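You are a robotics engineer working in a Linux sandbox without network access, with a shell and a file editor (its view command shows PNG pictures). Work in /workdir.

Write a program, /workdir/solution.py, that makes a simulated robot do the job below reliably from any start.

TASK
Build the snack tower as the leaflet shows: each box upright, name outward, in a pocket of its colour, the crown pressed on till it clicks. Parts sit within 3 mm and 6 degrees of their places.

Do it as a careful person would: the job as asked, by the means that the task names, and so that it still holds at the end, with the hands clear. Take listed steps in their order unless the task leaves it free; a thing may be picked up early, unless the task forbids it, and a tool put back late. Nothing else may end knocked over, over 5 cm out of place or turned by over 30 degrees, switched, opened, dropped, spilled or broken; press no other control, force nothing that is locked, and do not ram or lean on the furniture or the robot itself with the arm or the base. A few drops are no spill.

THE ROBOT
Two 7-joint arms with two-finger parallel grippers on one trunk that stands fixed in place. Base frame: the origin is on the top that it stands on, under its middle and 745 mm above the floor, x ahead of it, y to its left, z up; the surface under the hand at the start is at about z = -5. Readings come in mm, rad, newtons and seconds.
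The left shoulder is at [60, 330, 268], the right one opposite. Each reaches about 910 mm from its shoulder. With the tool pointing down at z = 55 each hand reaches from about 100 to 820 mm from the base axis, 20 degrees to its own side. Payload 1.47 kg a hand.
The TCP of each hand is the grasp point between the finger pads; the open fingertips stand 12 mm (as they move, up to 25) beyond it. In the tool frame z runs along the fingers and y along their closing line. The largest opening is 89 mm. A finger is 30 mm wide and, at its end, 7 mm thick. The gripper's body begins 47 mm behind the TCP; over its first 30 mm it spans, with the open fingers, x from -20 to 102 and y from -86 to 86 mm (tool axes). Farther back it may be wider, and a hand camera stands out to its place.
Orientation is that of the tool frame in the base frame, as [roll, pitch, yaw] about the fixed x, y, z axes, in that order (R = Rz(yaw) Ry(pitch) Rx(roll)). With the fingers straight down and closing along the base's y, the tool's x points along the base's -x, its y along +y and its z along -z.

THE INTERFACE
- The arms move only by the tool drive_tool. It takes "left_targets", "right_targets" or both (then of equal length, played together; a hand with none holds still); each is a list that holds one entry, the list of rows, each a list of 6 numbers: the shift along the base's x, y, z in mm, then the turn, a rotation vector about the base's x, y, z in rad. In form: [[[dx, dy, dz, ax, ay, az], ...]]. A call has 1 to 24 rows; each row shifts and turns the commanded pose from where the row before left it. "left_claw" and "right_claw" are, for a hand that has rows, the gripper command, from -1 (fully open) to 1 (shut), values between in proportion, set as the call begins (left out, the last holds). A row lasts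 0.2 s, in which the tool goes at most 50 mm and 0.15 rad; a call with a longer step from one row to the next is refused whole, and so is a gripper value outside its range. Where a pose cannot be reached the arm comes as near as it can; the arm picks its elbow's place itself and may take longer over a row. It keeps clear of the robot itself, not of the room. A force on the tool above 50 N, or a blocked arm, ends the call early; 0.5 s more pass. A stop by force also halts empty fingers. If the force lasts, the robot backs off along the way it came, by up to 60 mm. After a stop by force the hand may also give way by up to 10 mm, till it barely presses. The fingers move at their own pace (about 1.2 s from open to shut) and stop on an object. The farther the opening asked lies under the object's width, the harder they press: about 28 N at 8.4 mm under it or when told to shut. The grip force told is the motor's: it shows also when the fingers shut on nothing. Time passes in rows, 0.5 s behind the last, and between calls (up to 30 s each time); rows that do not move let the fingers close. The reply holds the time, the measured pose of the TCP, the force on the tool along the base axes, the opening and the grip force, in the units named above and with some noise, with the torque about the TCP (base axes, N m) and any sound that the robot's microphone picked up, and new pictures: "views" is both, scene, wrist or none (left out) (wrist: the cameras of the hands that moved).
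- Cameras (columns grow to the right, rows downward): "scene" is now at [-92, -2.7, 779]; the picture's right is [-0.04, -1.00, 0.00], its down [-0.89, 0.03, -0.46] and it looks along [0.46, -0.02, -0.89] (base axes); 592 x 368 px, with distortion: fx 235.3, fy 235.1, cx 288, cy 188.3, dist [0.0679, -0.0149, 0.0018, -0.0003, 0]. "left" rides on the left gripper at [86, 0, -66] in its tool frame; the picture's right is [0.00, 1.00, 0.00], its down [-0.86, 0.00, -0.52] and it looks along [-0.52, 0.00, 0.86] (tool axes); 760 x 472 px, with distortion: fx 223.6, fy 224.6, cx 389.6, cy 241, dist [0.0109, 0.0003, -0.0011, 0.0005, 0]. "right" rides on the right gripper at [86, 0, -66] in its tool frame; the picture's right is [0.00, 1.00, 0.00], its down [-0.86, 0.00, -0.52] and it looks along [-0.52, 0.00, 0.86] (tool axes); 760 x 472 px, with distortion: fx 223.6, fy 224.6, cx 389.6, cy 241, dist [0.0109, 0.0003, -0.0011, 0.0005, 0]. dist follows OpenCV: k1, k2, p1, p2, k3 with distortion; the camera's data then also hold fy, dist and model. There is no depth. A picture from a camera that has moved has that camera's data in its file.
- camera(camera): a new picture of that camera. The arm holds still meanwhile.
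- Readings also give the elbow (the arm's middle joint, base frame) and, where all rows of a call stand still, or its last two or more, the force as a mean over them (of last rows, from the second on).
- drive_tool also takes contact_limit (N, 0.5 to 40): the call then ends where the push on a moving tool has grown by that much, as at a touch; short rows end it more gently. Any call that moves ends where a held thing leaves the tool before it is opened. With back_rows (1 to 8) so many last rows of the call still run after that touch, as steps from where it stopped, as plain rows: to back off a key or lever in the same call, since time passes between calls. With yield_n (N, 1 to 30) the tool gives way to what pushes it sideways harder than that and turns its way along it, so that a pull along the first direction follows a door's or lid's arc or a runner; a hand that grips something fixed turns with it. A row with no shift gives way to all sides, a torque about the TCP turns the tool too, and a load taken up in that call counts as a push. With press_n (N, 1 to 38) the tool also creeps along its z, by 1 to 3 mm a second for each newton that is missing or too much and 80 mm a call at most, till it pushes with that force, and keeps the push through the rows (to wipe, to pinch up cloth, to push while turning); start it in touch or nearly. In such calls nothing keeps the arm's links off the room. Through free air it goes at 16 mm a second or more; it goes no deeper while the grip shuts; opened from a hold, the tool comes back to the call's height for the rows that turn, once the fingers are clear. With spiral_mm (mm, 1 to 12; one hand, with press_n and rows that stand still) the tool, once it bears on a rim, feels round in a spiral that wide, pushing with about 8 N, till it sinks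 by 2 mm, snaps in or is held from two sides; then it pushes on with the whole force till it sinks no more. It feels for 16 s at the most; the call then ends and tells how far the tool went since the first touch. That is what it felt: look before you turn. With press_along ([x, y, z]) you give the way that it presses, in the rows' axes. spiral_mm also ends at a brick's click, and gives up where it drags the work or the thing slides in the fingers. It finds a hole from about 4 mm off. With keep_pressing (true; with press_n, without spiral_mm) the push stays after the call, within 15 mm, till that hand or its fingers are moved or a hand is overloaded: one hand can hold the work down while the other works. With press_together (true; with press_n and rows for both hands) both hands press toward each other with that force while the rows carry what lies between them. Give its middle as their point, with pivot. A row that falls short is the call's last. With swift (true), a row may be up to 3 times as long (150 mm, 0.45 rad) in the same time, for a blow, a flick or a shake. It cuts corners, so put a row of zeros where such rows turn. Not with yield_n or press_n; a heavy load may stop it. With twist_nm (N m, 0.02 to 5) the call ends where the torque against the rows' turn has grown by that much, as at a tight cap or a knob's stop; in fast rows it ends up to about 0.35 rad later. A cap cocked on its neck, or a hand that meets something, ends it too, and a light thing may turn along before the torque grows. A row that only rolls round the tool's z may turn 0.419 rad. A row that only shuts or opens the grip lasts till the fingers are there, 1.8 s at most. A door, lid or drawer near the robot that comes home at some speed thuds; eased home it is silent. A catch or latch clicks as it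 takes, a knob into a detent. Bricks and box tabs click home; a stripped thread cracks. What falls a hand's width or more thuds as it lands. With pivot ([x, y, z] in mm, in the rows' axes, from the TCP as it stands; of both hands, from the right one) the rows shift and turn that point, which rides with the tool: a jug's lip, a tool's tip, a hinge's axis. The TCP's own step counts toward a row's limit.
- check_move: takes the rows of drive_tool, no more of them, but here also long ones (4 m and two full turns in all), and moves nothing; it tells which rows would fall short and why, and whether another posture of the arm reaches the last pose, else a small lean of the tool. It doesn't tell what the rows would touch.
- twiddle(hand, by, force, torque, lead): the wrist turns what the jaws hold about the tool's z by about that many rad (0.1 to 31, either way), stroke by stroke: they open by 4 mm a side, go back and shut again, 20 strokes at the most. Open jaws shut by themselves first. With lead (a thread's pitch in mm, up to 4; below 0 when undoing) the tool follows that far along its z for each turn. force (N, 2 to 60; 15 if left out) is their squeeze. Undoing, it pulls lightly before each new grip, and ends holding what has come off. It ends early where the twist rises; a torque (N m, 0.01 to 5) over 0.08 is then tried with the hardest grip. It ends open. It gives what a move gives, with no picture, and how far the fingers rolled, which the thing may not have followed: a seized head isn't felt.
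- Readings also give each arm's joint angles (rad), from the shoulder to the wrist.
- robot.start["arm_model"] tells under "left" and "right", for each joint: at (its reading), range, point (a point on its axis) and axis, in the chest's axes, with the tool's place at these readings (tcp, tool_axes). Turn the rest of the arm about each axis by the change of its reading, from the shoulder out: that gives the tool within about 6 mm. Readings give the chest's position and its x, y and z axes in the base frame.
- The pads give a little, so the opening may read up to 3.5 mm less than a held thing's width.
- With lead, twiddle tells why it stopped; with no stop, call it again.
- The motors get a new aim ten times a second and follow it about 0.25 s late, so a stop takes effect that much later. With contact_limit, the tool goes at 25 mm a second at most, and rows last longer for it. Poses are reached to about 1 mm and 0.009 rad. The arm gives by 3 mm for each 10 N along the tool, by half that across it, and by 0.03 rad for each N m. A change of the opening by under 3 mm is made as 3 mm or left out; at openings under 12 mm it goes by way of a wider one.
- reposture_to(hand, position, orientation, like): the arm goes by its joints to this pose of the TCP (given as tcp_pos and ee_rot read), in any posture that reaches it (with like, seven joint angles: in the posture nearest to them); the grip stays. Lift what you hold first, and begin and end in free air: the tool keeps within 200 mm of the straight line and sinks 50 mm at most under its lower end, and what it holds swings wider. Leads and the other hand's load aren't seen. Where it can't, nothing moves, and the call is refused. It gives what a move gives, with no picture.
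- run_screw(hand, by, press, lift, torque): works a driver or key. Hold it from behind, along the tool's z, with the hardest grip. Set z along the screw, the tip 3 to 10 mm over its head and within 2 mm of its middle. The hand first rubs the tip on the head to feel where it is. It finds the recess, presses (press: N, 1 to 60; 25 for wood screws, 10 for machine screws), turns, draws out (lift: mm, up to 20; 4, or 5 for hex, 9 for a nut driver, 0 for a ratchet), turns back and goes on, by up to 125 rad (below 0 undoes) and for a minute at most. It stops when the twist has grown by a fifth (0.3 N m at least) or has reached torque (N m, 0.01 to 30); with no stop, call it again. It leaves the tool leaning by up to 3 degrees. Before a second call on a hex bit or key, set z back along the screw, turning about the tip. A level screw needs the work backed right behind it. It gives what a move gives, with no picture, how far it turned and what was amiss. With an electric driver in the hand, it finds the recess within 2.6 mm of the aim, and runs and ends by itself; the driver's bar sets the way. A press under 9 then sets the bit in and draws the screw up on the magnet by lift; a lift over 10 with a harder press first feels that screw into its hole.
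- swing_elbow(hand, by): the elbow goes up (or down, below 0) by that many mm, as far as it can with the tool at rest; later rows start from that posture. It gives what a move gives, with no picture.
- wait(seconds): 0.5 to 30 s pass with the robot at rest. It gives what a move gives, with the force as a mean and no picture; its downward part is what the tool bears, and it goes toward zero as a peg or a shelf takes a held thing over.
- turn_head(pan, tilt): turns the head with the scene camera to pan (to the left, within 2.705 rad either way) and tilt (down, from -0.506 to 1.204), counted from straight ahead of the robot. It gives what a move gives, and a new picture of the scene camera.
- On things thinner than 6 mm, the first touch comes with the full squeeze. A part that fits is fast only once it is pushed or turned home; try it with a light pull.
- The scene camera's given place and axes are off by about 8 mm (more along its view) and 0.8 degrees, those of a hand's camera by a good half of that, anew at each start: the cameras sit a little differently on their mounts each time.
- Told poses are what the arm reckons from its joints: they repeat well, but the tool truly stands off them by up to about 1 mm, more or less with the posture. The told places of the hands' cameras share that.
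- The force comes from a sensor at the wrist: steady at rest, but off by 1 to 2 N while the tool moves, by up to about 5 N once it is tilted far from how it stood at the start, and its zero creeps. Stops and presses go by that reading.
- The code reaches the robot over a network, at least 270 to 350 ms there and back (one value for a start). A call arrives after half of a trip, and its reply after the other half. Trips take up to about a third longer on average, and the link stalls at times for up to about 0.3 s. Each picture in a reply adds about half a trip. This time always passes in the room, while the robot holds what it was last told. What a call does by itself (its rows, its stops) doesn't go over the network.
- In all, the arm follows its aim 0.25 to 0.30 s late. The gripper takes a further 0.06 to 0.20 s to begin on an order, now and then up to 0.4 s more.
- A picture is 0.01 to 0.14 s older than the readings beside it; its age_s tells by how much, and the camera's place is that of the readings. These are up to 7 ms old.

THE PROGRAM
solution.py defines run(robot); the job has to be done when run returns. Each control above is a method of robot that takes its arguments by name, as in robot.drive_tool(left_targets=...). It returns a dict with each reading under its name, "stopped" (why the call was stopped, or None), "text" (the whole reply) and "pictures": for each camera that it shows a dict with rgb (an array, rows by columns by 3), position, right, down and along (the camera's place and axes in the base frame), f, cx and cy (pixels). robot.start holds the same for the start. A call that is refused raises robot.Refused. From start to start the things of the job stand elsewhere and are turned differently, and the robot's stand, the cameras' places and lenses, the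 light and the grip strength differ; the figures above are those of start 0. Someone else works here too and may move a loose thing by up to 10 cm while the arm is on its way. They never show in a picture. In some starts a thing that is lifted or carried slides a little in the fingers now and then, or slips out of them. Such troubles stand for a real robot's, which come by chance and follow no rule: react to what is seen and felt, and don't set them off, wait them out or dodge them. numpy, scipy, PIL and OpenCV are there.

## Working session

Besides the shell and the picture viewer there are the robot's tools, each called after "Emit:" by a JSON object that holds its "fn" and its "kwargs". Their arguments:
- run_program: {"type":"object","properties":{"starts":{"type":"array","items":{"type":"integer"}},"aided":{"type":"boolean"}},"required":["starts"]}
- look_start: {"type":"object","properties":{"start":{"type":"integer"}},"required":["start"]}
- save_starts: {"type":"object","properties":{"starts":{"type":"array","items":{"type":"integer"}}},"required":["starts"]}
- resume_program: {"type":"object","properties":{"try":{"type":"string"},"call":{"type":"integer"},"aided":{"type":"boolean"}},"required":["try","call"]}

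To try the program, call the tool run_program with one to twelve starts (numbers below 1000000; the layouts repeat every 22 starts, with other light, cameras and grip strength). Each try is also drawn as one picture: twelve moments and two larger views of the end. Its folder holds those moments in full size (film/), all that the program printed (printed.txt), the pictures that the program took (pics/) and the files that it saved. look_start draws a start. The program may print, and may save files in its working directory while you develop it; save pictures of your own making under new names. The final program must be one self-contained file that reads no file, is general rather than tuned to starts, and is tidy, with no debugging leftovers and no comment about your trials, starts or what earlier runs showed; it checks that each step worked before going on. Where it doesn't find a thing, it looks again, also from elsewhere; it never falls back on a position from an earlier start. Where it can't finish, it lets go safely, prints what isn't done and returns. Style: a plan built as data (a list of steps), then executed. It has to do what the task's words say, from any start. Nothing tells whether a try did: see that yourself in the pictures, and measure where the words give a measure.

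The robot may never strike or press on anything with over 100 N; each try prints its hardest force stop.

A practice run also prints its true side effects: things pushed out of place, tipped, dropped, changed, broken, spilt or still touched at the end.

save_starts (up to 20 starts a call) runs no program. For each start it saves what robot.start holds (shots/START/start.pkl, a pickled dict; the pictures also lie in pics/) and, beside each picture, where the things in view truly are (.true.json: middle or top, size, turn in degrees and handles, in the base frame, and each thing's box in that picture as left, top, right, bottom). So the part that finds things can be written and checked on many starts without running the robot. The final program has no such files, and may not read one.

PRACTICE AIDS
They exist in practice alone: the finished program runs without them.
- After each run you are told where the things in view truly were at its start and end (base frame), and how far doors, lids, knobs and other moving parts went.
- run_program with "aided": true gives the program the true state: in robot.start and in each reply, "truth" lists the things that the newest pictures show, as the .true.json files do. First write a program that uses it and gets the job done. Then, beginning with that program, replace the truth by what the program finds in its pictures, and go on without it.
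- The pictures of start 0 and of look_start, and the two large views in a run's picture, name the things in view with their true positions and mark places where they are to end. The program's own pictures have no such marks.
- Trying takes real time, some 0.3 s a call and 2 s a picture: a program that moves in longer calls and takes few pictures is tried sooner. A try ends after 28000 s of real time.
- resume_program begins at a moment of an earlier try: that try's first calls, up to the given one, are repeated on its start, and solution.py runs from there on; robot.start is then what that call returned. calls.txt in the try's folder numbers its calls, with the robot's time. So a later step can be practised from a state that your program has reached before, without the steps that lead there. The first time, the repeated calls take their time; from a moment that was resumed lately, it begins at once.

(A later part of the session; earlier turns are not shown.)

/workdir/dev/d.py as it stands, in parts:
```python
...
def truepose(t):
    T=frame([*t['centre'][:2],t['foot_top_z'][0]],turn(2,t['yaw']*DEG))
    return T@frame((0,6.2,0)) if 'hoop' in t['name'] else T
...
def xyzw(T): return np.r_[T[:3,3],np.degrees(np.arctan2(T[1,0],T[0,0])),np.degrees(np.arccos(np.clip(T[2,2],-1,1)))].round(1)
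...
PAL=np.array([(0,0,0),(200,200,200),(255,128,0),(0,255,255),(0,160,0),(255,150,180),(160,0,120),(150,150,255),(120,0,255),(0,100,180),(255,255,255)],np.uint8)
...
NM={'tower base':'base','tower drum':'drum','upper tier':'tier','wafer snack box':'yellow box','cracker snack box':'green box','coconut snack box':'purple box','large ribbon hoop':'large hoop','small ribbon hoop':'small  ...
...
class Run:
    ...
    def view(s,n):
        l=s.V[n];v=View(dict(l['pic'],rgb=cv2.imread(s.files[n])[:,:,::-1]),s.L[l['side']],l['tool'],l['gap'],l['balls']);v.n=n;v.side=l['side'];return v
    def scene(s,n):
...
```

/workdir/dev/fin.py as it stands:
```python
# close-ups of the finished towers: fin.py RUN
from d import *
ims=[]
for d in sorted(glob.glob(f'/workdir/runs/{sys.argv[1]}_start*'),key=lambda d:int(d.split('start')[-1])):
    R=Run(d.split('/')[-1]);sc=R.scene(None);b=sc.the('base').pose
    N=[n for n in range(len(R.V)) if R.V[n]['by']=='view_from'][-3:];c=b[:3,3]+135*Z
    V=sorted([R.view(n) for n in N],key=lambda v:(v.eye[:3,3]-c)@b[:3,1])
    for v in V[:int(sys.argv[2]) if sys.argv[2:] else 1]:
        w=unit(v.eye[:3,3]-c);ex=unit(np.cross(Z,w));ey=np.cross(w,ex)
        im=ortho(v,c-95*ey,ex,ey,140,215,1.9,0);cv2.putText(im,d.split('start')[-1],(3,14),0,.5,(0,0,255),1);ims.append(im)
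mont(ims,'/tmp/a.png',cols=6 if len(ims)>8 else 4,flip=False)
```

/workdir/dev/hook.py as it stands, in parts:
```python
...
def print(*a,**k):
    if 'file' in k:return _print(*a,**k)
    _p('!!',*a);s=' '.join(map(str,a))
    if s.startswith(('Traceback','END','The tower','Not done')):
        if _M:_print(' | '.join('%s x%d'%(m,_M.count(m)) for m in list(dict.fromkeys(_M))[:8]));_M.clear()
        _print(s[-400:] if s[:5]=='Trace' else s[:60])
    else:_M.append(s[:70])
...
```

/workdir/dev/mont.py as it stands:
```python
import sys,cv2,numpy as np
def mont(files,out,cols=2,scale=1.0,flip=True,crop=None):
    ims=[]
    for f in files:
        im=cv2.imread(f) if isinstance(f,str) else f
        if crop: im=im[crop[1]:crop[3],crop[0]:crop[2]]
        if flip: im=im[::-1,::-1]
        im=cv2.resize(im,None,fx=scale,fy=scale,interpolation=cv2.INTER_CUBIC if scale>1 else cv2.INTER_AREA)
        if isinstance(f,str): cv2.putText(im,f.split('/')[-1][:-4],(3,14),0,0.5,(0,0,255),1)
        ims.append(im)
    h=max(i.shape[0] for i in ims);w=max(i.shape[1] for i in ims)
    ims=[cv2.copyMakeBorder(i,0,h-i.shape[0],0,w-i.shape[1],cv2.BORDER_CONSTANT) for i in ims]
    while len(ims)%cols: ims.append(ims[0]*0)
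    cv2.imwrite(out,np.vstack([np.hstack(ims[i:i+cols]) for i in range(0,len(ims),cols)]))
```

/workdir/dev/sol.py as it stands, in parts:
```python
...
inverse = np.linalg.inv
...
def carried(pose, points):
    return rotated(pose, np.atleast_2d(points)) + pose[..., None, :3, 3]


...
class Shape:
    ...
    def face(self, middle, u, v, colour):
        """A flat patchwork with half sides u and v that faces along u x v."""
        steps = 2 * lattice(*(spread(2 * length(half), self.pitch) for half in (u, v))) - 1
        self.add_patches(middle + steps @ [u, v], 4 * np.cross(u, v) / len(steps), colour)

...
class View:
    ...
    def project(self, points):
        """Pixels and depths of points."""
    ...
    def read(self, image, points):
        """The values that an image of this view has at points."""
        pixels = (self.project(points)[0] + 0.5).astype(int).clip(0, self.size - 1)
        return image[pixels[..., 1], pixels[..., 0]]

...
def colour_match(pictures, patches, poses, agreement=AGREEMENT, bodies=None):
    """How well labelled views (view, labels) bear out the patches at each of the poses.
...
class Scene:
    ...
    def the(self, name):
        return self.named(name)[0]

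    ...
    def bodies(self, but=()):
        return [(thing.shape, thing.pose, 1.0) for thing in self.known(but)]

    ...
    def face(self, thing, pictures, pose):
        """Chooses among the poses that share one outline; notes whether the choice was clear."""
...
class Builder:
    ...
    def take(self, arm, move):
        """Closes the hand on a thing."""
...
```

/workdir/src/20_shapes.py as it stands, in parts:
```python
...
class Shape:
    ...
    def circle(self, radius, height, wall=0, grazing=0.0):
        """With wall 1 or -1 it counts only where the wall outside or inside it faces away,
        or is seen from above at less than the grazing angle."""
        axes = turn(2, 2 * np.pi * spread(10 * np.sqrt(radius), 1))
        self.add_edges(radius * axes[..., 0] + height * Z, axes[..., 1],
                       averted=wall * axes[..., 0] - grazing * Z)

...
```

```bash
cd /workdir && cat src/40_kinds.py src/37_colour.py; cat dev/d.py; ls; ls runs | tail -15
```

```text
# ---------------------------------------------------------------- the parts and how to hold them

# slack: the further opening that a grip needs.  A rough grip turns or dents the part, so it
# serves to move it on the table but not to seat it.  dip: how far the fingertips feel on for
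# the table before they close.
Grip = namedtuple("Grip", "tool width cost slack is_rough dip", defaults=(0, False, 0))
ALL_ROUND = range(0, 180, 15)
SHIFTS = [(x, y, 0) for x, y in ((0, 0), (0, 0), (0, 1.3), (0, -1.3), (1.3, 0), (-1.3, 0), (1.5, 1.5),
                                 (-1.5, -1.5), (1.5, -1.5), (-1.5, 1.5), (0, 2.7), (0, -2.7),
                                 (2.7, 0), (-2.7, 0))]
TWISTS = [(0, 0, degrees) for degrees in (0, 0, 7, -7)]


def grips_at(centre, headings, width, cost=0.0, depth=11, most=180):
    """Grips whose fingertips reach so deep past a point of a part, tilted up to so many degrees.

    At heading 0 the fingers close along the part's y.
    """
    tilts = [tilt for tilt in range(-165, 181, 15) if abs(tilt) <= most]
    return [Grip(frame(centre, turn(2, heading) @ turn(1, tilt) @ turn(2, flip) @ DOWN)
                 @ frame((depth - tip_reach(width)) * Z), width, cost)
            for heading, tilt, flip in lattice(headings, tilts, (0, 180)) * DEG]


def box_grips(height):
    grips = []
    for level, extra in ((height - 15, 0), (height / 2, 3), (20, 5)):
        for aside in (0, -1, 1, -1.7, 1.7):
            grips += grips_at((12 * aside, 0, level), [0], 18, extra + 3 * abs(aside))
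            grips += grips_at((0, 5 * aside, level), [90], 42, extra + 1 + abs(aside))
    grips += [Grip(frame((aside, 0, height / 2), turn(0, np.pi / 2)) @ grip.tool, height, 8, 0, True)
              for aside in (0, -12, 12) for grip in grips_at((0, 0, 0), [0], height, depth=5)]
    return grips + [grip._replace(slack=0.5 * abs(skew), is_rough=True)
                    for end, skew in product((-15, 15), (-45, -33, -20, 20, 33, 45))
                    for grip in grips_at((end, 0, height - 15), [skew], 18, 4 + 0.3 * abs(skew))]


def bow_grips(radius, bow, is_rough=False):
    """By the bow of a hoop, best with the camera over the ring."""
    grips = (grips_at((0, -radius - 14, bow), [90], 2 * bow, 0, 0.27 * bow, 0)
             + grips_at((0, -radius - 14, 1.15 * bow), [90], 2 * bow, 3, 6, 45))
    return [grip._replace(cost=grip.cost + 6 * (grip.tool[1, 0] < 0), is_rough=is_rough)
            for grip in grips]


def band_grips(radius, depth, cost):
    return [grip for heading in range(45, 316, 30) for grip in grips_at(
        turn(2, heading * DEG) @ (0, 1.3 - radius, BAND - 3), [heading], 4, cost, depth - 3, 30)]


def rough_grips(radius, height, slants, width, slack):
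    """All round a part, with the line between the fingers slanted towards its axis."""
    return [Grip(spin(heading) @ frame((0, -radius, height), turn(0, slant)) @ grip.tool, width, 8, slack, True)
            for heading, slant in lattice(range(0, 360, 30), slants) * DEG
            for grip in grips_at((0, 0, 0), [0], width, depth=5)]


def stick_grips():
    """By a corner of the fingertips, which can pinch the stick of a topper that lies flat."""
    return [Grip(frame(33 * Z, turn(0, side * tilt * DEG) @ turn(2, heading * DEG) @ DOWN)
                 @ frame((corner, 0, 1 - tip_reach(4))), 4, 10, dip=2)
            for side, tilt, heading, corner
            in product((-1, 1), (35, 42, 60, 90, 120), (-90, 90), (-12.2, 12.2))]


class Kind:
    """A kind of part.

    usual: how well its colours and its edges match in a good sighting.
    squeeze: by how much the fingers are told to close past its width.
    handles: grips that can be had while it is in its seat.
    sinks: how far the hand lowers it from where it could first touch.
    slides: how far it then slides down by itself, where the fingers cannot follow.
    nudges: the shifts and turns (x, y, degrees) with which it is tried in its seat.
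    swivel: by how many degrees it may turn about the fingers; 0 if they square it up.
    blur: the shift in the hand (mm, degrees) that cannot be told from the dent of the grip.
    play: by how much its pose may be off when it is looked at again.
    rests: the ways (axis, degrees) in which it can stand or lie on the table.
    twins: the turns that leave its outline, but not its colours, as they are.
    plain_radius: within this radius, its colours are the same for all twins.
    vague_turns: turns about its axis that only its edges tell apart.
    vague_headings: such turns about the vertical, when it lies.
    """

    def __init__(self, name, shape, usual, grips=(), handles=(), squeeze=9, sinks=17, slides=0,
                 nudges=SHIFTS, swivel=1.5, count=1, blur=(0, 0), play=loose(2, 4, 1.2), rests=((0, 0),),
                 twins=(np.eye(4),), plain_radius=0, vague_turns=(0,), vague_headings=(0,)):
        self.name, self.shape, self.count, self.grips, self.blur = name, shape, count, grips, blur
        (self.usual_quality, self.usual_support), self.handles, self.slides = usual, handles, slides
        self.squeeze, self.sinks, self.swivel, self.play = squeeze, sinks, swivel, play
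        self.vague_turns, self.vague_headings = spin(np.radians(vague_turns)), spin(np.radians(vague_headings))
        self.nudges, self.twins = nudges, np.array(twins)
        self.telling_patches = shape.patches[length(shape.patches[:, :2]) >= plain_radius]
        self.plain_part = Shape()
        self.plain_part.rounds = [solid for solid in shape.rounds if solid[0] < plain_radius]
        self.rests = [shape.resting(turn(axis, degrees * DEG)) for axis, degrees in rests]


def box_kind(name, colour, height, quality):
    return Kind(name, box_shape(colour, height), (quality, 0.75), box_grips(height), squeeze=5,
                swivel=0, count=4, rests=[(0, 0), (0, 90), (0, -90), (1, 90), (1, -90), (0, 180)],
                blur=(1.6, 1.5), twins=spin([0, np.pi]), vague_turns=(0, -30, -15, 15, 30))


def hoop_kind(name, radius, bow, grips, **traits):
    return Kind(name, hoop_shape(radius, bow), (0.75, 0.8), grips, bow_grips(radius, bow),
                play=loose(2, 0, 1.2), twins=spin(np.arange(360) * DEG),
                plain_radius=radius + 1, **traits)


SIGN_GRIPS = grips_at((0, -0.6, 69), [0], 5, most=90)
KINDS = {kind.name: kind for kind in (
    Kind("base", base_shape(), (0.5, 0.85), grips_at((0, 0, 26), (0, 90), 14, 0, 6, 30),
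         twins=spin([0, np.pi / 4])),
    Kind("tier", tier_shape(), (0.4, 0.82), 
         grips_at((0, 0, 54), ALL_ROUND, 24) + rough_grips(50, 9, [90], 18, 4),
         nudges=TWISTS, rests=[(0, 0), (0, 132)], vague_turns=range(0, 90, 15)),
    hoop_kind("large hoop", 84.2, 26, bow_grips(84.2, 26) + band_grips(84.2, 11, 8), sinks=60),
    hoop_kind("small hoop", 55.7, 20, bow_grips(55.7, 20, is_rough=True) + band_grips(55.7, 7, 0),
              squeeze=6, sinks=8, slides=40),
    Kind("drum", drum_shape(), (0.85, 0.78), 
         grips_at((0, 0, 60), ALL_ROUND, 56) + rough_grips(0, 22, [0], 56, 0),
         nudges=TWISTS, rests=[(0, 0), (0, 90)], vague_turns=range(0, 90, 15), vague_headings=(0, 180)),
    box_kind("yellow box", YELLOW, 75, 0.8), box_kind("green box", GREEN, 75, 0.7),
    box_kind("purple box", LILAC, 62, 0.7),
    Kind("crown", crown_shape(), (0.9, 0.8), 
         grips_at((0, 0, 18), ALL_ROUND, 38) + rough_grips(0, 15, (0, 30, 60, 90), 30, 12), sinks=11,
         rests=[(0, 0), (0, 90), (0, 180)], vague_headings=range(0, 360, 20)),
    Kind("holder", holder_shape(), (0.8, 0.8)),
    Kind("topper", topper_shape(), (0.8, 0.7), SIGN_GRIPS + stick_grips(), SIGN_GRIPS,
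         play=loose(1, 4, 0.5, 1.5), rests=[(0, 90), (0, -90)], twins=spin([0, np.pi])))}

def agreement_table():
    """How well each colour seen (column) bears out each colour expected (row)."""
    table = np.full((ANY + 1, ANY + 1), -0.4)
    white = [PALE, GLARE]
    table[:, white] = -0.8
    np.fill_diagonal(table, 1)
    table[[PALE, LABEL]], table[[BARE, ANY]], table[:, UNSEEN] = -0.6, 0, 0
    for expected, seen, value in (
            (PALE, white, 0.1), (LABEL, white, 0.3), (LABEL, [WOOD, PINK, OTHER], 0.2), (GOLD, YELLOW, 1), (GOLD, [WOOD, GLARE], 0.1),
            (GOLD, PALE, -0.3), (BARE, WOOD, -2), (LILAC, VIOLET, 0.5), (LILAC, GLARE, -0.4),
            (VIOLET, LILAC, 0.3), (PINK, [MAGENTA, GLARE], 0), (MAGENTA, PINK, 0.5),
            (WOOD, PINK, 0.1), (STRAW, [WOOD, YELLOW], 1), (STRAW, white, -0.2)):
        table[expected, seen] = value
    return table


AGREEMENT = agreement_table()
Match = namedtuple("Match", "gain quality weight")


def colour_match(pictures, patches, poses, agreement=AGREEMENT, bodies=None):
    """How well labelled views (view, labels) bear out the patches at each of the poses.

    If bodies are given, the patches that they hide are left out.
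    """
    points, areas = carried(poses, patches[:, :3]), rotated(poses, patches[:, 3:6])
    colours = patches[:, 6].astype(int)
    gain, most = np.zeros((2,) + poses.shape[:-2])
    for view, labels in pictures:
        rays = view.eye[:3, 3] - points
        ranges = length(rays)
        pixels = (areas * rays).sum(-1).clip(0) / ranges * view.focal.prod() / ranges.clip(220) ** 2
        if bodies is not None:
            pixels[pixels > 0] *= view.shows((points + unit(areas))[pixels > 0], bodies)
        seen = view.read(labels, points)
        gain += (pixels * agreement[colours, seen]).sum(-1)
        most += (pixels * agreement.max(1)[colours] * (seen != UNSEEN)).sum(-1)
    return Match(gain, gain / (most + 20), most)


def thinned(patches, count):
    """So many of the patches, standing for them all."""
    patches = CHANCE.permutation(patches[patches[:, 6] != ANY])
    patches[:, 3:6] *= max(1, len(patches) / count)
    return patches[:count]


def fit_colours(pictures, shape, pose, freedom, scales=(1, 0.5, 0.25, 0.1)):
    """The pose near the given one whose colours explain most of the pictures."""
    for scale in scales:
        steps = scale * CHANCE.normal(size=(120, len(freedom)))
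        steps[0] = 0
        poses = nudged(pose, steps @ freedom)
        patches = thinned(shape.patches, round(120 / scale ** 0.6))
        pose = poses[colour_match(pictures, patches, poses).gain.argmax()]
    return pose


def colour_guesses(pictures, shape, rest, spots, count):
    """Likely poses of a shape that rests in a given way at one of the spots, turned anyhow."""
    patches = thinned(shape.patches[~np.isin(shape.patches[:, 6], (PALE, LABEL))], 400)
    turned = spin(CHANCE.uniform(0, 2 * np.pi, len(patches))) @ rest
    patches = np.c_[carried(turned, patches[:, None, :3])[:, 0],
                    rotated(turned, patches[:, None, 3:6])[:, 0], patches[:, 6]]
    patches = patches[patches[:, 5] > -0.1]
    lenient = np.where(AGREEMENT < -1, AGREEMENT, AGREEMENT.clip(0))
    for share, kept in ((16, max(300, len(spots) // 12)), (120, None)):
        match = colour_match(pictures, patches[:share], frame(spots), lenient)
        spots = spots[np.argsort(-match.gain / (match.weight + 0.1 * match.weight.max() + 1e-9))[:kept]]
    guesses = []
    while len(spots) and len(guesses) < count:
        poses = frame(spots[0], turn(2, np.arange(0, 360, 7.5) * DEG)) @ rest
        for scales in ((1, 0.5), (0.5, 0.2)):
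            pose = poses[colour_match(pictures, thinned(shape.patches, 400), poses).gain.argmax()]
            pose = fit_colours(pictures, shape, pose, loose(8, 12), scales)
            poses[:, :3, 3] = pose[:3, 3]
        guesses.append(pose)
        spots = spots[length(spots - spots[0]) > 32]
    return guesses


def tumbled_guesses(pictures, shape, spots, count):
    """Likely poses of a shape that has come to rest anyhow, on or over one of the spots."""
    patches = shape.patches[~np.isin(shape.patches[:, 6], (PALE, LABEL, BARE, ANY))]
    cells = (spots + np.arange(3, 180, 6)[:, None, None] * Z).reshape(-1, 3).repeat(3, 0)
    cells += CHANCE.uniform(-1, 1, cells.shape) * (6, 6, 3)
    seen, middle, poses = [view.read(labels, cells) for view, labels in pictures], shape.points.mean(0), []
    for colour in set(patches[:, 6].astype(int)):
        votes = AGREEMENT[colour, seen].sum(0)
        likely = cells[votes > max(0.6 * votes.max(), 1.4)]
        if len(likely):
            poses.extend(frame(CHANCE.choice(likely, 6000), Rotation.random(6000, CHANCE).as_matrix())
                         @ frame(-CHANCE.choice(patches[patches[:, 6] == colour, :3], 6000)))
    if not poses:
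        return []
    poses = np.array(poses)
    flips = frame(middle, np.array([turn(axis, np.pi) for axis in range(3)])) @ frame(-middle)
    for kept, scales in ((10 * count, (1, 0.7, 0.5)), (2 * count, (0.5, 0.3, 0.2, 0.1)), (count, ())):
        gains = colour_match(pictures, thinned(shape.patches, 3000 // kept), poses).gain
        poses = np.array([fit_colours(pictures, shape, pose, free_about(rotated(pose, middle), 6, 14), scales)
                          for pose in poses[np.argsort(-gains)[:kept]]])
        poses = np.concatenate([poses, *(poses @ flip for flip in flips)])
    return poses

import pickle,time,sys
from sol import *
from mont import mont
np.set_printoptions(suppress=True,precision=2,linewidth=170)
def toolof(r,s): return frame(r[s+'_tcp_pos'],Rotation.from_euler('xyz',r[s+'_ee_rot']).as_matrix())
def views_of(log,lenses):
    V=[]
    for l in log:
        s=l.get('side','left')
        if s+'_tcp_pos' in l.get('reply',{}): t,g=toolof(l['reply'],s),l['reply'][s+'_finger_gap']
        elif 'pos' in l: t,g=frame(l['pos'],Rotation.from_euler('xyz',l['rot']).as_matrix()),l.get('gap',89)
        else: t,g=frame(l['pic']['position'],np.array([l['pic'][k] for k in ('right','down','along')]).T)@inverse(frame((86.7,.2,-65.8),np.array([[0,1,0],[-.857,0,-.515],[-.515,0,.857]]).T)),89
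        balls=TRUNK_BALLS
        if s+'_tcp_pos' in l.get('reply',{}):
            for a in SIDES:
                T,b=arm_at(a,np.array(l['reply'][a+'_joint angles']));balls=np.r_[balls,b[:8]] if a==s else np.r_[balls,b,carried_balls(T,hand_balls(89)[-14:])]
        v=View(l['pic'],lenses[s],t,g,balls);v.side=s;V.append(v)
    return V
def truepose(t):
    T=frame([*t['centre'][:2],t['foot_top_z'][0]],turn(2,t['yaw']*DEG))
    return T@frame((0,6.2,0)) if 'hoop' in t['name'] else T
def overlay(v,shape,pose,bodies=[],S=400,r=None,text=''):
    e=EdgeSearch(v,shape,pose,2,bodies)
    uv=v.project(carried(pose,shape.edges[:,:3]))[0].clip(0,v.size);ctr=(uv.max(0)+uv.min(0))/2;r=r or (uv.max(0)-uv.min(0)).max()/2+10;k=S/(2*r)
    M=np.array([[-k,0,S/2+k*ctr[0]],[0,-k,S/2+k*ctr[1]]])
    im=cv2.warpAffine(v.rgb[:,:,::-1].copy(),M,(S,S),flags=cv2.INTER_CUBIC)
    if e.count:
        pl,w=e.nearest(np.zeros(e.count),.8)
        for q,ww in zip(e.pixels@M[:,:2].T+M[:,2],w): cv2.circle(im,(int(round(q[0])),int(round(q[1]))),1,(255,255,0) if ww>.4 else (0,0,255),-1)
    cv2.putText(im,text,(3,14),0,.5,(0,0,255),1)
    return im
def xyzw(T): return np.r_[T[:3,3],np.degrees(np.arctan2(T[1,0],T[0,0])),np.degrees(np.arccos(np.clip(T[2,2],-1,1)))].round(1)
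def lens0():
    L={'left':Lens(),'right':Lens()};c=pickle.load(open('c0.pkl','rb'))[2];L['left'].shift(np.r_[c[:3],c[3:]/100]);return L
def ortho(v,o,ex,ey,w,h,k,step=10):
    U,W=np.meshgrid((np.arange(int(w*k))-w*k/2)/k,(h*k-np.arange(int(h*k)))/k)
    P=np.array(o)+U[...,None]*np.array(ex)+W[...,None]*np.array(ey)
    im=cv2.remap(v.rgb[:,:,::-1].copy(),v.project(P)[0].astype(np.float32),None,cv2.INTER_CUBIC);ov=im.copy()
    if step:
        for z in range(0,int(h),step): cv2.line(ov,(0,int((h-z)*k)),(im.shape[1],int((h-z)*k)),(255,255,0),1)
        for x in range(-int(w/2)//step*step,int(w/2)+1,step): cv2.line(ov,(int((x+w/2)*k),0),(int((x+w/2)*k),im.shape[0]),(255,255,0) if x else (0,0,255),1)
    return cv2.addWeighted(im,.65,ov,.35,0)
PAL=np.array([(0,0,0),(200,200,200),(255,128,0),(0,255,255),(0,160,0),(255,150,180),(160,0,120),(150,150,255),(120,0,255),(0,100,180),(255,255,255)],np.uint8)
def load(n):
    log=pickle.load(open(f'surv/{n}.pkl','rb'));L={'left':Lens(),'right':Lens()};V=views_of(log,L);E,P,names=pickle.load(open('cal.pkl','rb'))[n]
    for s in L:L[s].shift(E[s]);L[s].balance([v for v in V if v.side==s])
    return log,L,V,P,names
NM={'tower base':'base','tower drum':'drum','upper tier':'tier','wafer snack box':'yellow box','cracker snack box':'green box','coconut snack box':'purple box','large ribbon hoop':'large hoop','small ribbon hoop':'small hoop'}
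def mapof(sc,k=.42,text=''):
    im=np.full((int(1100*k),int(1800*k),3),255,np.uint8);px=lambda P:np.c_[(1000-P[:,1])*k,(900-P[:,0])*k].astype(int)
    C=sc.clutter.data;C=C[np.argsort(C[:,2])];col=cv2.applyColorMap((C[:,2]/450*255).clip(0,255).astype(np.uint8)[:,None],cv2.COLORMAP_JET)[:,0]
    for p,c in zip(px(C),col):cv2.circle(im,tuple(map(int,p)),1,tuple(map(int,c)),-1)
    for p in px(TRUNK.data[::5]):cv2.circle(im,tuple(map(int,p)),0,(0,0,0),-1)
    for t in sc.known():
        for p,c in zip(px(carried(t.pose,t.shape.patches[:,:3])),t.shape.patches[:,6].astype(int)):
            if c<10:cv2.circle(im,tuple(map(int,p)),0,tuple(int(x*.85) for x in PAL[c]),-1)
    cv2.putText(im,text,(5,25),0,.8,(0,0,0),2);im[-1]=0;im[:,-1]=0
    return im

def scene_of(n):
    sc=Scene();sc.table,P,C=pickle.load(open(f'surv/things{n}.pkl','rb'));sc.clutter=cKDTree(C)
    for t,p in zip(sc.things,P):sc.move(t,p)
    [sc.fence_in(t) for t in sc.known()];sc.map_table();return sc
import glob
class Run:
    def __init__(s,name):
        s.dir=glob.glob(f'/workdir/runs/{name}')[0];s.log=pickle.load(open(s.dir+'/log.pkl','rb'));s.V=s.log['views']
        s.files=sorted([f for f in glob.glob(s.dir+'/pics/*.png') if not f.split('/')[-1].startswith('000')],key=lambda f:int(f.split('/')[-1].split('_')[0]))
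        s.L={a:Lens() for a in SIDES}
        for a in SIDES:e=s.log['end']['arms'][a];s.L[a].shift(e['error']);s.L[a].white=e['white']
    def view(s,n):
        l=s.V[n];v=View(dict(l['pic'],rgb=cv2.imread(s.files[n])[:,:,::-1]),s.L[l['side']],l['tool'],l['gap'],l['balls']);v.n=n;v.side=l['side'];return v
    def scene(s,n):
        st=s.log['end'] if n is None else s.V[n]['state'];sc=Scene();sc.table=st['table'];sc.clutter=cKDTree(s.log['clutter']);sc.table_spots=s.log['spots']
        for t,d in zip(sc.things,st['things']):
            for k,x in d.items():
                if k=='parent':t.parent=None if x is None else sc.things[x]
                elif k=='seat':t.seat=x and Seat(PLAN[x[0]],x[1])
                elif k not in('kind','shape'):setattr(t,k,x)
        for t,d in zip(sc.things,s.log['states'][sorted(s.log['states'])[1]]['things']):
            if d['pose'] is not None:u=copy(t);u.pose=d['pose'];sc.fence_in(u)
        return sc
    def show(s,n,k=0,S=380,**kw):
        sc=s.scene(n);i,a,b=s.V[n]['tracked'][k];t=sc.things[i]
        return overlay(s.view(n),t.shape,b,sc.bodies([t]),S,text=f'{n} {t.name}',**kw)
def scene_at(R,call):
    R.V.append(dict(state=R.log['states'][call]));sc=R.scene(len(R.V)-1);R.V.pop();return sc
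build.sh
dev
pics
runs
shots
solution.py
src
start0
033_start75
033_start76
033_start77
034_start108
034_start78
034_start79
034_start80
034_start81
034_start82
034_start83
034_start84
034_start85
034_start86
034_start87
034_start95
```

```bash
cd /workdir/dev && grep -n "large hoop" ../runs/034_start79/trace.txt | head -40; cat hook.py; python fin.py 034
```

```text
155:STEP call 289 t695 fit large hoop
156:MOVE call 289 t695 large hoop left RELAY c9 w4 g8 lean 0/0 [ 253.6 -324.9    0.5] [174.7  99.3  -2.3]
157:   track large hoop [74] OK m1.74 q1.09 s1.08 w3394 n225 [-0.3  0.5  0.1  0.   0.   0. ]
158:   track large hoop [75] OK m1.89 q1.25 s1.14 w4307 n200 [ 0.4 -0.2 -0.2  0.   0.  -5. ]
159:!! fit large hoop: the large hoop stands otherwise than it did
160:MOVE call 300 t726 large hoop left RELAY c10 w4 g8 lean 0/0 [ 253.9 -325.1    0.5] [174.7  99.3  -2.3]
161:   track large hoop [76] OK m1.73 q1.07 s1.09 w3702 n226 [-0.3 -0.   0.1 -0.   0.   5. ]
162:!! fit large hoop: the large hoop stands otherwise than it did
163:MOVE call 305 t738 large hoop left RELAY c9 w4 g8 lean 0/0 [ 253.6 -325.2    0.4] [174.7  99.3  -2.3]
164:   track large hoop [77] OK m1.74 q1.10 s1.08 w3486 n225 [ 0.1  0.1  0.1 -0.   0.  -1. ]
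165:   track large hoop [78] OK m1.87 q1.23 s1.14 w4105 n201 [ 0.3 -0.1 -0.2  0.   0.  -5. ]
166:!! fit large hoop: the large hoop stands otherwise than it did
167:MOVE call 312 t753 large hoop left RELAY c10 w4 g8 lean 0/0 [ 254.  -325.     0.6] [174.7  99.3  -2.3]
168:   track large hoop [79] OK m1.71 q1.03 s1.09 w3387 n226 [-0.2 -0.1 -0.   0.  -0.   6. ]
169:!! fit large hoop: the large hoop stands otherwise than it did
170:MOVE call 317 t766 large hoop left RELAY c9 w4 g8 lean 0/0 [ 253.7 -325.     0.6] [174.7  99.3  -2.3]
171:   track large hoop [80] OK m1.75 q1.12 s1.08 w3584 n226 [-0.   0.4  0.2 -0.   0.  -1. ]
172:   track large hoop [81] OK m1.87 q1.22 s1.13 w4307 n201 [ 0.2 -0.1 -0.1  0.  -0.  -5. ]
173:!! fit large hoop: the large hoop stands otherwise than it did
174:MOVE call 324 t780 large hoop left RELAY c10 w4 g8 lean 0/0 [ 254.  -325.3    0.5] [174.7  99.3  -2.3]
175:   track large hoop [82] OK m1.67 q0.98 s1.08 w3452 n224 [-0.2 -0.3 -0.1  0.   0.   6. ]
176:!! fit large hoop: the large hoop stands otherwise than it did
177:MOVE call 329 t793 large hoop left RELAY c9 w4 g8 lean 0/0 [ 253.8 -325.1    0.7] [174.7  99.3  -2.3]
178:   track large hoop [83] OK m1.77 q1.16 s1.08 w3488 n225 [ 0.  -0.   0.2  0.  -0.  -1. ]
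179:   track large hoop [84] OK m1.87 q1.25 s1.12 w4577 n200 [ 0.  -0.1 -0.2  0.  -0.  -5. ]
180:!! fit large hoop: the large hoop stands otherwise than it did
181:MOVE call 336 t808 large hoop left RELAY c10 w4 g8 lean 0/0 [ 253.8 -325.     0.7] [174.7  99.3  -2.3]
182:   track large hoop [85] OK m1.70 q1.03 s1.08 w3561 n226 [-0.2 -0.   0.2  0.  -0.   5. ]
183:!! fit large hoop: the large hoop stands otherwise than it did
184:MOVE call 341 t820 large hoop left RELAY c9 w4 g8 lean 0/0 [ 253.7 -325.1    0.4] [174.7  99.3  -2.3]
185:   track large hoop [86] OK m1.74 q1.10 s1.09 w3760 n226 [-0.   0.2 -0.2  0.   0.   0. ]
186:   track large hoop [87] OK m1.89 q1.25 s1.14 w4366 n199 [ 0.3 -0.1  0.  -0.  -0.  -5. ]
187:!! fit large hoop: the large hoop stands otherwise than it did
188:MOVE call 348 t835 large hoop left RELAY c10 w4 g8 lean 0/0 [ 254.  -325.1    0.6] [174.7  99.3  -2.3]
189:   track large hoop [88] OK m1.74 q1.08 s1.09 w3390 n225 [-0.3 -0.2  0.1  0.  -0.   6. ]
190:!! fit large hoop: the large hoop stands otherwise than it did
191:MOVE call 353 t848 large hoop left RELAY c9 w4 g8 lean 0/0 [ 253.6 -325.1    0.5] [174.7  99.3  -2.3]
192:   track large hoop [89] OK m1.75 q1.11 s1.08 w3435 n225 [ 0.1  0.2 -0.1  0.   0.   0. ]
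193:   track large hoop [90] OK m1.87 q1.22 s1.13 w4314 n201 [ 0.  -0.2 -0.1  0.  -0.  -6. ]
194:!! fit large hoop: the large hoop stands otherwise than it did


# ---- dev hooks
import pickle as _pk, time as _tm, traceback as _tb, sys as _sys
np.set_printoptions(suppress=True, precision=1, linewidth=170)
_LOG=[];_B=[];_F=[]
def _p(*a):
    if not _F:_F.append(open('trace.txt','w'))
    print(*a,file=_F[0],flush=True)
_print=print
_M=[]
def print(*a,**k):
    if 'file' in k:return _print(*a,**k)
    _p('!!',*a);s=' '.join(map(str,a))
    if s.startswith(('Traceback','END','The tower','Not done')):
        if _M:_print(' | '.join('%s x%d'%(m,_M.count(m)) for m in list(dict.fromkeys(_M))[:8]));_M.clear()
        _print(s[-400:] if s[:5]=='Trace' else s[:60])
    else:_M.append(s[:70])
def _tw(a,b,axes=np.eye(4)):
    t=twist_between(a,b);R=axes[:3,:3];return np.r_[t[:3]@R,t[3:]@R/DEG].round(1)
def _state():
    b=_B[0];sc=b.scene;ix=lambda t:None if t is None else sc.things.index(t)
    return dict(table=sc.table,things=[dict(vars(t),kind=None,shape=None,parent=ix(t.parent),seat=t.seat and (PLAN.index(t.seat.step),t.seat.turned)) for t in sc.things],
      arms={s:dict(error=a.lens.error,white=a.lens.white,load=ix(a.load),held=a.held,way_out=a.way_out) for s,a in b.rig.arms.items()},call=_N[0],done=len(b.done))
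_N=[0]
def _wrap(cls,name,after=None,before=None):
    f=getattr(cls,name)
    def g(*a,**k):
        c=before(*a,**k) if before else None
        try:r=f(*a,**k)
        except OutOfReach as e:
            if name=='call':_N[0]-=1;_p('   REFUSED',_N[0],str(e)[-50:],k.get('hand'),np.round(k.get('position',0)),np.round(k.get('like',0),2).tolist(),'from',a[0].arms[k.get('hand','left')].joints.round(2).tolist())
            raise
        if after:after(r,c,*a,**k)
        return r
    setattr(cls,name,g)
def _call(r,c,s,control,**k):
    if r.get('stopped') and 'changed by as much' not in r['stopped'] or r.get('heard'):_p('   call',_N[0],control,r.get('stopped'),r.get('heard'))
    if 'spiral_mm' in k:_p('   SPIRAL',_N[0],[l for l in r['text'].split('\n') if not l.startswith(('left_','right_','chest','head','time','left j','right j'))][:3])
    if control=='reposture_to' and abs(s.arms[k['hand']].joints-k['like']).max()>.25:_p('   POSTURE',_N[0],np.round(k['like'],2).tolist(),s.arms[k['hand']].joints.round(2).tolist())
def _count(*a,**k):_N[0]+=1
_wrap(Rig,'call',_call,_count)
def _look(v,c,a):
    pic=a.rig.reply['pictures'][a.side]
    _LOG.append(dict(side=a.side,pic={k:x for k,x in pic.items() if k!='rgb'},tool=v.tool,gap=a.gap,balls=v.balls,state=_state(),truth=a.rig.reply.get('truth'),by=_sys._getframe(2).f_code.co_name));v.n=len(_LOG)-1
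_wrap(Arm,'look',_look)
def _track(r,c,s,t,views,*a,**k):
    f=max(_J,key=lambda f:f.merit) if r and np.allclose(_J[-1].pose,t.pose) else _J[0];_LOG[views[-1].n].setdefault('tracked',[]).append((s.things.index(t),c,f.pose))
    if len(views)<8 or not r:_p('   track',t.name,[v.n for v in views],'OK' if r else 'LOST','m%.2f q%.2f s%.2f w%d n%d'%(f.merit,f.quality,f.support,f.weight,f.count),_tw(c,t.pose if r else f.pose,views[-1].tool),*(['off',_tw(s.seat_pose(t.seat),t.pose,s.seat_pose(t.seat))] if t.seat else []))
_wrap(Scene,'track',_track,lambda s,t,*a,**k:(_J.clear(),t.pose)[1])
_J=[]
_wrap(Scene,'judge',lambda r,*a,**k:_J.append(r))
def _carry(s,m,*a):
    if m:
        ln=lambda s:round(np.degrees(np.arccos(-s.tool[2,2].clip(-1,1))))
        _p('MOVE call %d t%d %s %s %s c%.0f w%d g%d lean %d/%d'%(_N[0],s.rig.reply['time'],m.source.thing.name,m.side,m.goal.seat.turned if m.goal.seat else 'RELAY',m.cost,m.grip.width,m.grip.cost,ln(m.pick),ln(m.place)),m.source.pose[:3,3],m.goal.pose[:3,3]);_ST[_N[0]]=_state()
_ST={}
_wrap(Builder,'carry',None,_carry);_wrap(Builder,'slide',None,_carry)
_wrap(Builder,'take',lambda r,c,s,a,m:_p('   held gap %.1f F %.1f'%(a.gap,a.reading('grasp_force')),_tw(inverse(m.grip.tool),a.held)))
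_wrap(Arm,'feel',lambda r,c,a,p,*x,**k:_p('   feel',x,r,_tw(p,a.tool),a.reading('ft_force')))
_wrap(Builder,'__init__',lambda r,c,s,*a:_B.insert(0,s))
_do=Builder.do
def _do2(b,step):
    R=globals().get('RESUME')
    if R:
        L=_pk.loads(R[0]);st=L['states'][R[1]]
        if not b.done:
            sc=b.scene;sc.table=st['table'];sc.clutter=cKDTree(L['clutter']);sc.table_spots=np.c_[L['spots'][:,:2].astype(float),np.full(len(L['spots']),sc.table)];_N[0]=R[1]
            for t,d in zip(sc.things,st['things']):
                for k,x in d.items():
                    if k=='parent':t.parent=None if x is None else sc.things[x]
                    elif k=='seat':t.seat=x and Seat(PLAN[x[0]],x[1])
                    elif k not in('kind','shape'):setattr(t,k,x)
            [sc.fence_in(t) for t in sc.known()]
            for s,a in b.rig.arms.items():a.lens.shift(st['arms'][s]['error']);a.lens.white=st['arms'][s]['white']
        if len(b.done)<st['done']:b.done.append(step);return True
    _p('STEP call %d t%d'%(_N[0],b.rig.reply['time']),step.action,step.part);_ST[_N[0]]=_state()
    return _do(b,step)
Builder.do=_do2
_run=run
def run(robot):
    t0=_tm.time()
    try:_run(robot)
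    except Exception:print(_tb.format_exc())
    finally:
        sc=_B[0].scene
        _pk.dump(dict(views=_LOG,states=_ST,end=_state(),clutter=sc.clutter.data,spots=sc.table_spots),open('log.pkl','wb'))
        print('END real %d cpu %d sim %d calls %d pics %d'%(_tm.time()-t0,_tm.process_time(),_B[0].rig.reply['time'],_N[0],len(_LOG)))
```

View /tmp/a.png

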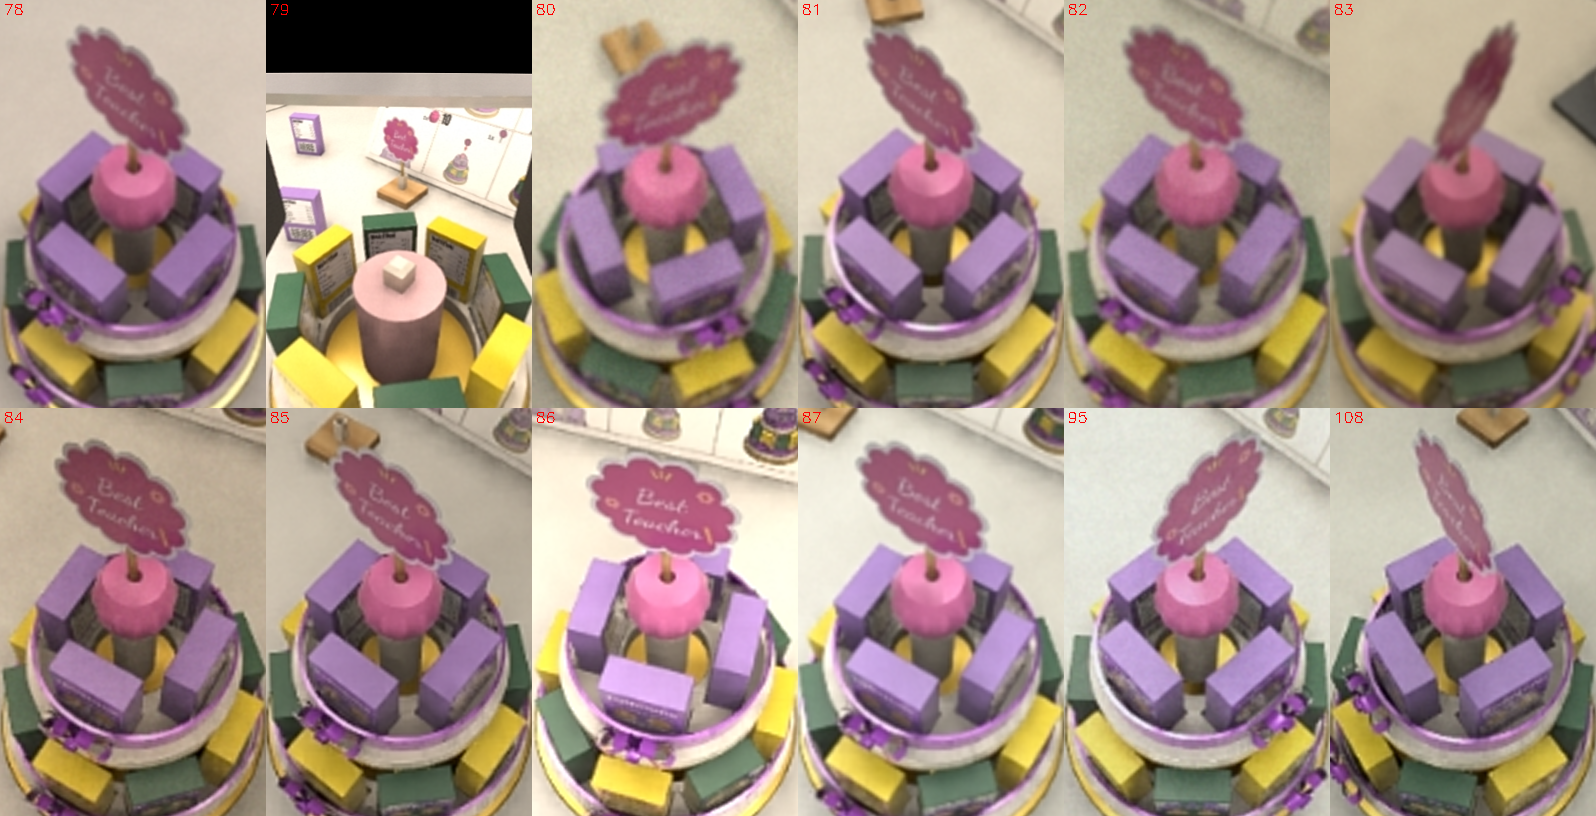

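```bash
cd /workdir/dev && cat > /tmp/q.py <<'E'
import sys; sys.path.insert(0,'/workdir/dev')
from d import *
R=Run('034_start79');ims=[]
for n in (74,75):
    v=R.view(n);sc=R.scene(n);t=sc.the('large hoop')
    tr=[x for x in R.V[n]['truth'] if 'large' in x['name']]
    print(n,xyzw(t.pose),[xyzw(truepose(x)) for x in tr])
    T=truepose(tr[0]) if tr else t.pose
    im=v.rgb[:,:,::-1].copy();lb=PAL[v.labels]
    for I in (im,lb):
        I=cv2.resize(I,None,fx=1,fy=1);ims.append(I)
    P=t.kind.telling_patches
    uv=v.project(carried(T,P[:,:3]))[0]
    for p in uv[::3]: cv2.circle(ims[-1],tuple(map(int,p)),0,(0,255,0),-1)
cv2.imwrite('/tmp/a.png',np.vstack([np.hstack(ims[:2]),np.hstack(ims[2:])]))
E
OMP_NUM_THREADS=1 python /tmp/q.py; grep -n "def hoop_shape" -A28 ../src/20_shapes.py
```

```text
74 [ 253.6 -324.9    0.5  -78.7    0. ] [array([ 254.1, -323.8,    0. ,  -79. ,    0. ])]
75 [ 253.6 -325.4    0.4  -78.7    0. ] [array([ 254.1, -323.8,    0. ,  -79. ,    0. ])]
213:def hoop_shape(radius, bow):
214-    """A band with a fan of loops, the bow, which reaches so far from its knot."""
215-    shape, inner, top = Shape(), radius - 2, BAND
216-    shape.lathe([(radius, 0.5), (radius, top), (inner, top), (inner, 0.5)], VIOLET)
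217-    for ring in ((radius, top, 1, 0.4), (inner, top, -1, 0.4), (radius, 0.5, -1), (inner, 0.5, 1)):
218-        shape.circle(*ring)
219-    shape.rounds.append((radius - 1, 2, top, True))
220-    for half, low, high in ((0.95, 0.3, 1.05), (0.55, 1.05, 1.35)):
221-        shape.block((-half * bow, -radius - 11, low * bow), (half * bow, -radius - 2, high * bow),
222-                    VIOLET, edged=False)
223-    return shape
224-
225-
226-def crown_shape():
227-    shape = Shape()
228-    shape.lathe([(5, 0), (16, 0), (18, 6), (19.3, 14), (18, 22), (14, 28.6), (3.2, 30.7)], MAGENTA)
229-    for ring in ((3.2, 30.7), (14, 28.6), (4.6, 0, 0, -1), (16, 0, 0, -1)):
230-        shape.circle(*ring)
231-    shape.rounds += [(18, 5, 22, False), (14, 0, 28.6, False)]
232-    return shape
233-
234-
235-def holder_shape():
236-    shape = Shape()
237-    shape.block((-25, -25, 0), (25, 25, 12), WOOD)
238-    shape.block((-4.5, -4.5, 12), (4.5, 4.5, 32), ANY, edged=False)
239-    shape.lathe([(52, 0), (44, 0)], BARE)
240-    return shape
241-
```

View /tmp/a.png

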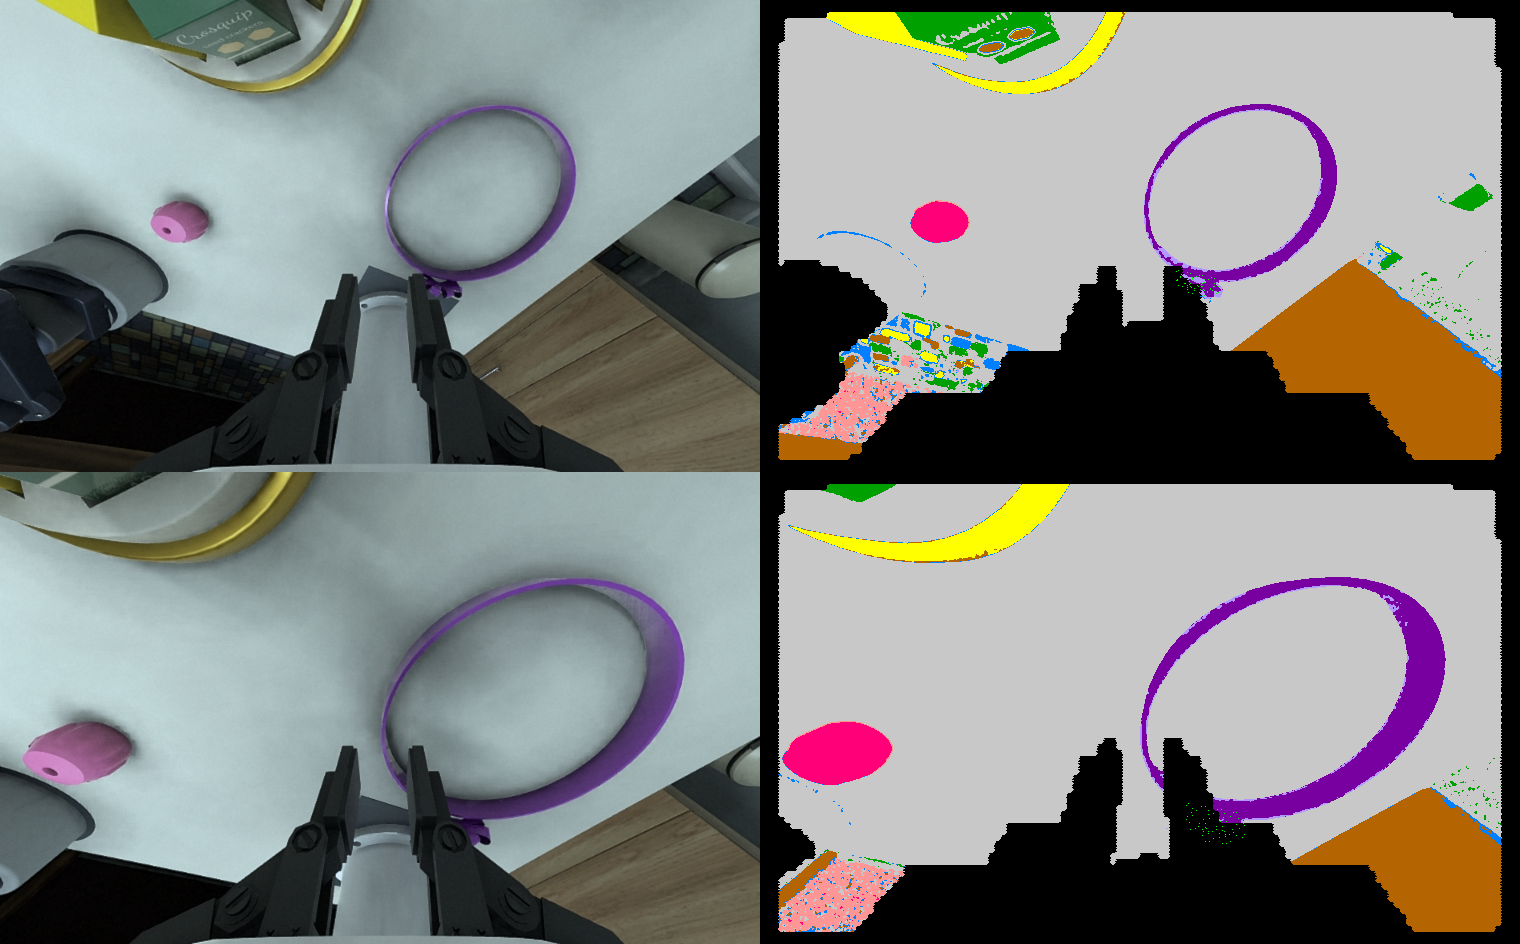

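```bash
cd /workdir/dev && cat > t77.py <<'E'
from d import *
rows=[]
for d_ in sorted(glob.glob('/workdir/runs/03[34]_*')):
    R=Run(d_.split('/')[-1])
    for n,l in enumerate(R.V):
        if l['by']!='approach':continue
        for i,a,b in l.get('tracked',[])[:1]:
            sc=R.scene(n);t=sc.things[i]
            if 'hoop' not in t.name:continue
            tr=[x for x in (l['truth'] or []) if NM.get(x['name'])==t.name]
            v=R.view(n);pics=[(v,v.labels)]
            poses=b@t.kind.twins
            g,q,w=colour_match(pics,t.kind.telling_patches,poses,bodies=sc.bodies([t])+[(t.kind.plain_part,b,2.0)])
            f=t.faced;p=sc.face(t,pics,b);k=int(round(xyzw(inverse(b)@p)[3]))%360
            sh=lambda T:(v.read(v.labels,carried(T,t.kind.telling_patches[:,:3]))!=UNSEEN).mean()
            ww=w.take(np.arange(k-10,k+11),mode='wrap')
            e=lambda T:round(xyzw(inverse(truepose(tr[0]))@T)[3],1) if tr else None
            print(d_[-11:],n,t.name[:5],'faced',int(f),'old',e(b),'new',e(p),'d',(k+180)%360-180,'share %.2f %.2f'%(sh(b),sh(p)),'w %d even %.2f q %.2f'%(w[k],ww.min()/(ww.max()+1e-9),q[k]))
E
OMP_NUM_THREADS=1 python t77.py > /tmp/o.txt; wc -l /tmp/o.txt; awk '$11!=0 && $11!=1 && $11!=-1' /tmp/o.txt | grep -v start79 | head -70
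```

```text
150 /tmp/o.txt
033_start66 113 small faced 1 old None new None d 2 share 1.00 1.00 w 652 even 0.96 q 0.62
033_start67 108 small faced 1 old None new None d 5 share 1.00 1.00 w 656 even 0.91 q 0.59
033_start68 110 small faced 1 old None new None d 69 share 1.00 1.00 w 593 even 0.95 q 0.62
033_start70 114 small faced 1 old None new None d 57 share 1.00 1.00 w 622 even 0.90 q 0.63
033_start70 115 small faced 1 old None new None d 4 share 1.00 1.00 w 625 even 0.93 q 0.57
033_start71 139 small faced 1 old None new None d 71 share 1.00 1.00 w 689 even 0.99 q 0.81
033_start74 74 large faced 1 old 0.1 new -1.9 d -2 share 1.00 1.00 w 857 even 0.85 q 0.59
033_start74 127 small faced 1 old None new None d 3 share 1.00 1.00 w 655 even 0.91 q 0.56
033_start75 71 large faced 1 old -6.9 new 0.1 d 7 share 1.00 1.00 w 752 even 0.92 q 0.78
033_start75 118 small faced 1 old None new None d 4 share 1.00 1.00 w 622 even 0.90 q 0.64
033_start76 118 small faced 1 old None new None d 3 share 1.00 1.00 w 657 even 0.91 q 0.59
033_start76 119 small faced 1 old None new None d -2 share 0.64 0.63 w 417 even 0.36 q 0.65
033_start77 112 small faced 1 old None new None d -4 share 1.00 1.00 w 619 even 0.90 q 0.63
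34_start108 117 small faced 1 old None new None d -3 share 1.00 1.00 w 626 even 0.90 q 0.70
034_start78 78 large faced 1 old 1.8 new -0.2 d -2 share 1.00 1.00 w 1043 even 1.00 q 0.80
034_start78 138 small faced 1 old None new None d 3 share 1.00 1.00 w 676 even 0.93 q 0.69
034_start78 139 small faced 1 old None new None d 2 share 0.68 0.62 w 442 even 0.38 q 0.60
034_start80 75 large faced 1 old -1.6 new 0.4 d 2 share 1.00 1.00 w 961 even 0.98 q 0.82
034_start80 113 small faced 1 old None new None d 4 share 1.00 1.00 w 654 even 0.88 q 0.67
034_start81 73 large faced 1 old 2.7 new -0.3 d -3 share 1.00 1.00 w 1053 even 1.00 q 0.74
034_start81 115 small faced 1 old None new None d 7 share 1.00 1.00 w 623 even 0.92 q 0.64
034_start81 117 small faced 1 old None new None d -2 share 0.72 0.62 w 418 even 0.38 q 0.70
034_start82 112 small faced 1 old None new None d -2 share 1.00 1.00 w 643 even 0.92 q 0.60
034_start83 106 small faced 1 old None new None d 9 share 1.00 1.00 w 589 even 0.82 q 0.64
034_start83 108 small faced 1 old None new None d 2 share 0.68 0.61 w 416 even 0.38 q 0.53
034_start84 76 large faced 1 old -0.3 new 1.7 d 2 share 0.73 0.80 w 638 even 0.34 q 0.74
034_start84 126 small faced 1 old None new None d 2 share 1.00 1.00 w 662 even 0.94 q 0.51
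034_start84 127 small faced 1 old None new None d -2 share 1.00 1.00 w 652 even 0.96 q 0.57
034_start85 95 large faced 1 old 2.4 new -86.6 d -89 share 1.00 0.95 w 1007 even 0.63 q -0.01
034_start85 144 small faced 1 old None new None d -2 share 1.00 1.00 w 663 even 0.98 q 0.79
034_start86 116 small faced 1 old None new None d -4 share 1.00 1.00 w 679 even 0.94 q 0.70
034_start87 89 large faced 1 old -1.2 new 0.8 d 2 share 1.00 1.00 w 1023 even 1.00 q 0.65
034_start87 90 large faced 1 old 0.8 new -1.2 d -2 share 1.00 1.00 w 1040 even 1.00 q 0.66
034_start87 128 small faced 1 old None new None d -3 share 1.00 1.00 w 583 even 0.93 q 0.73
```

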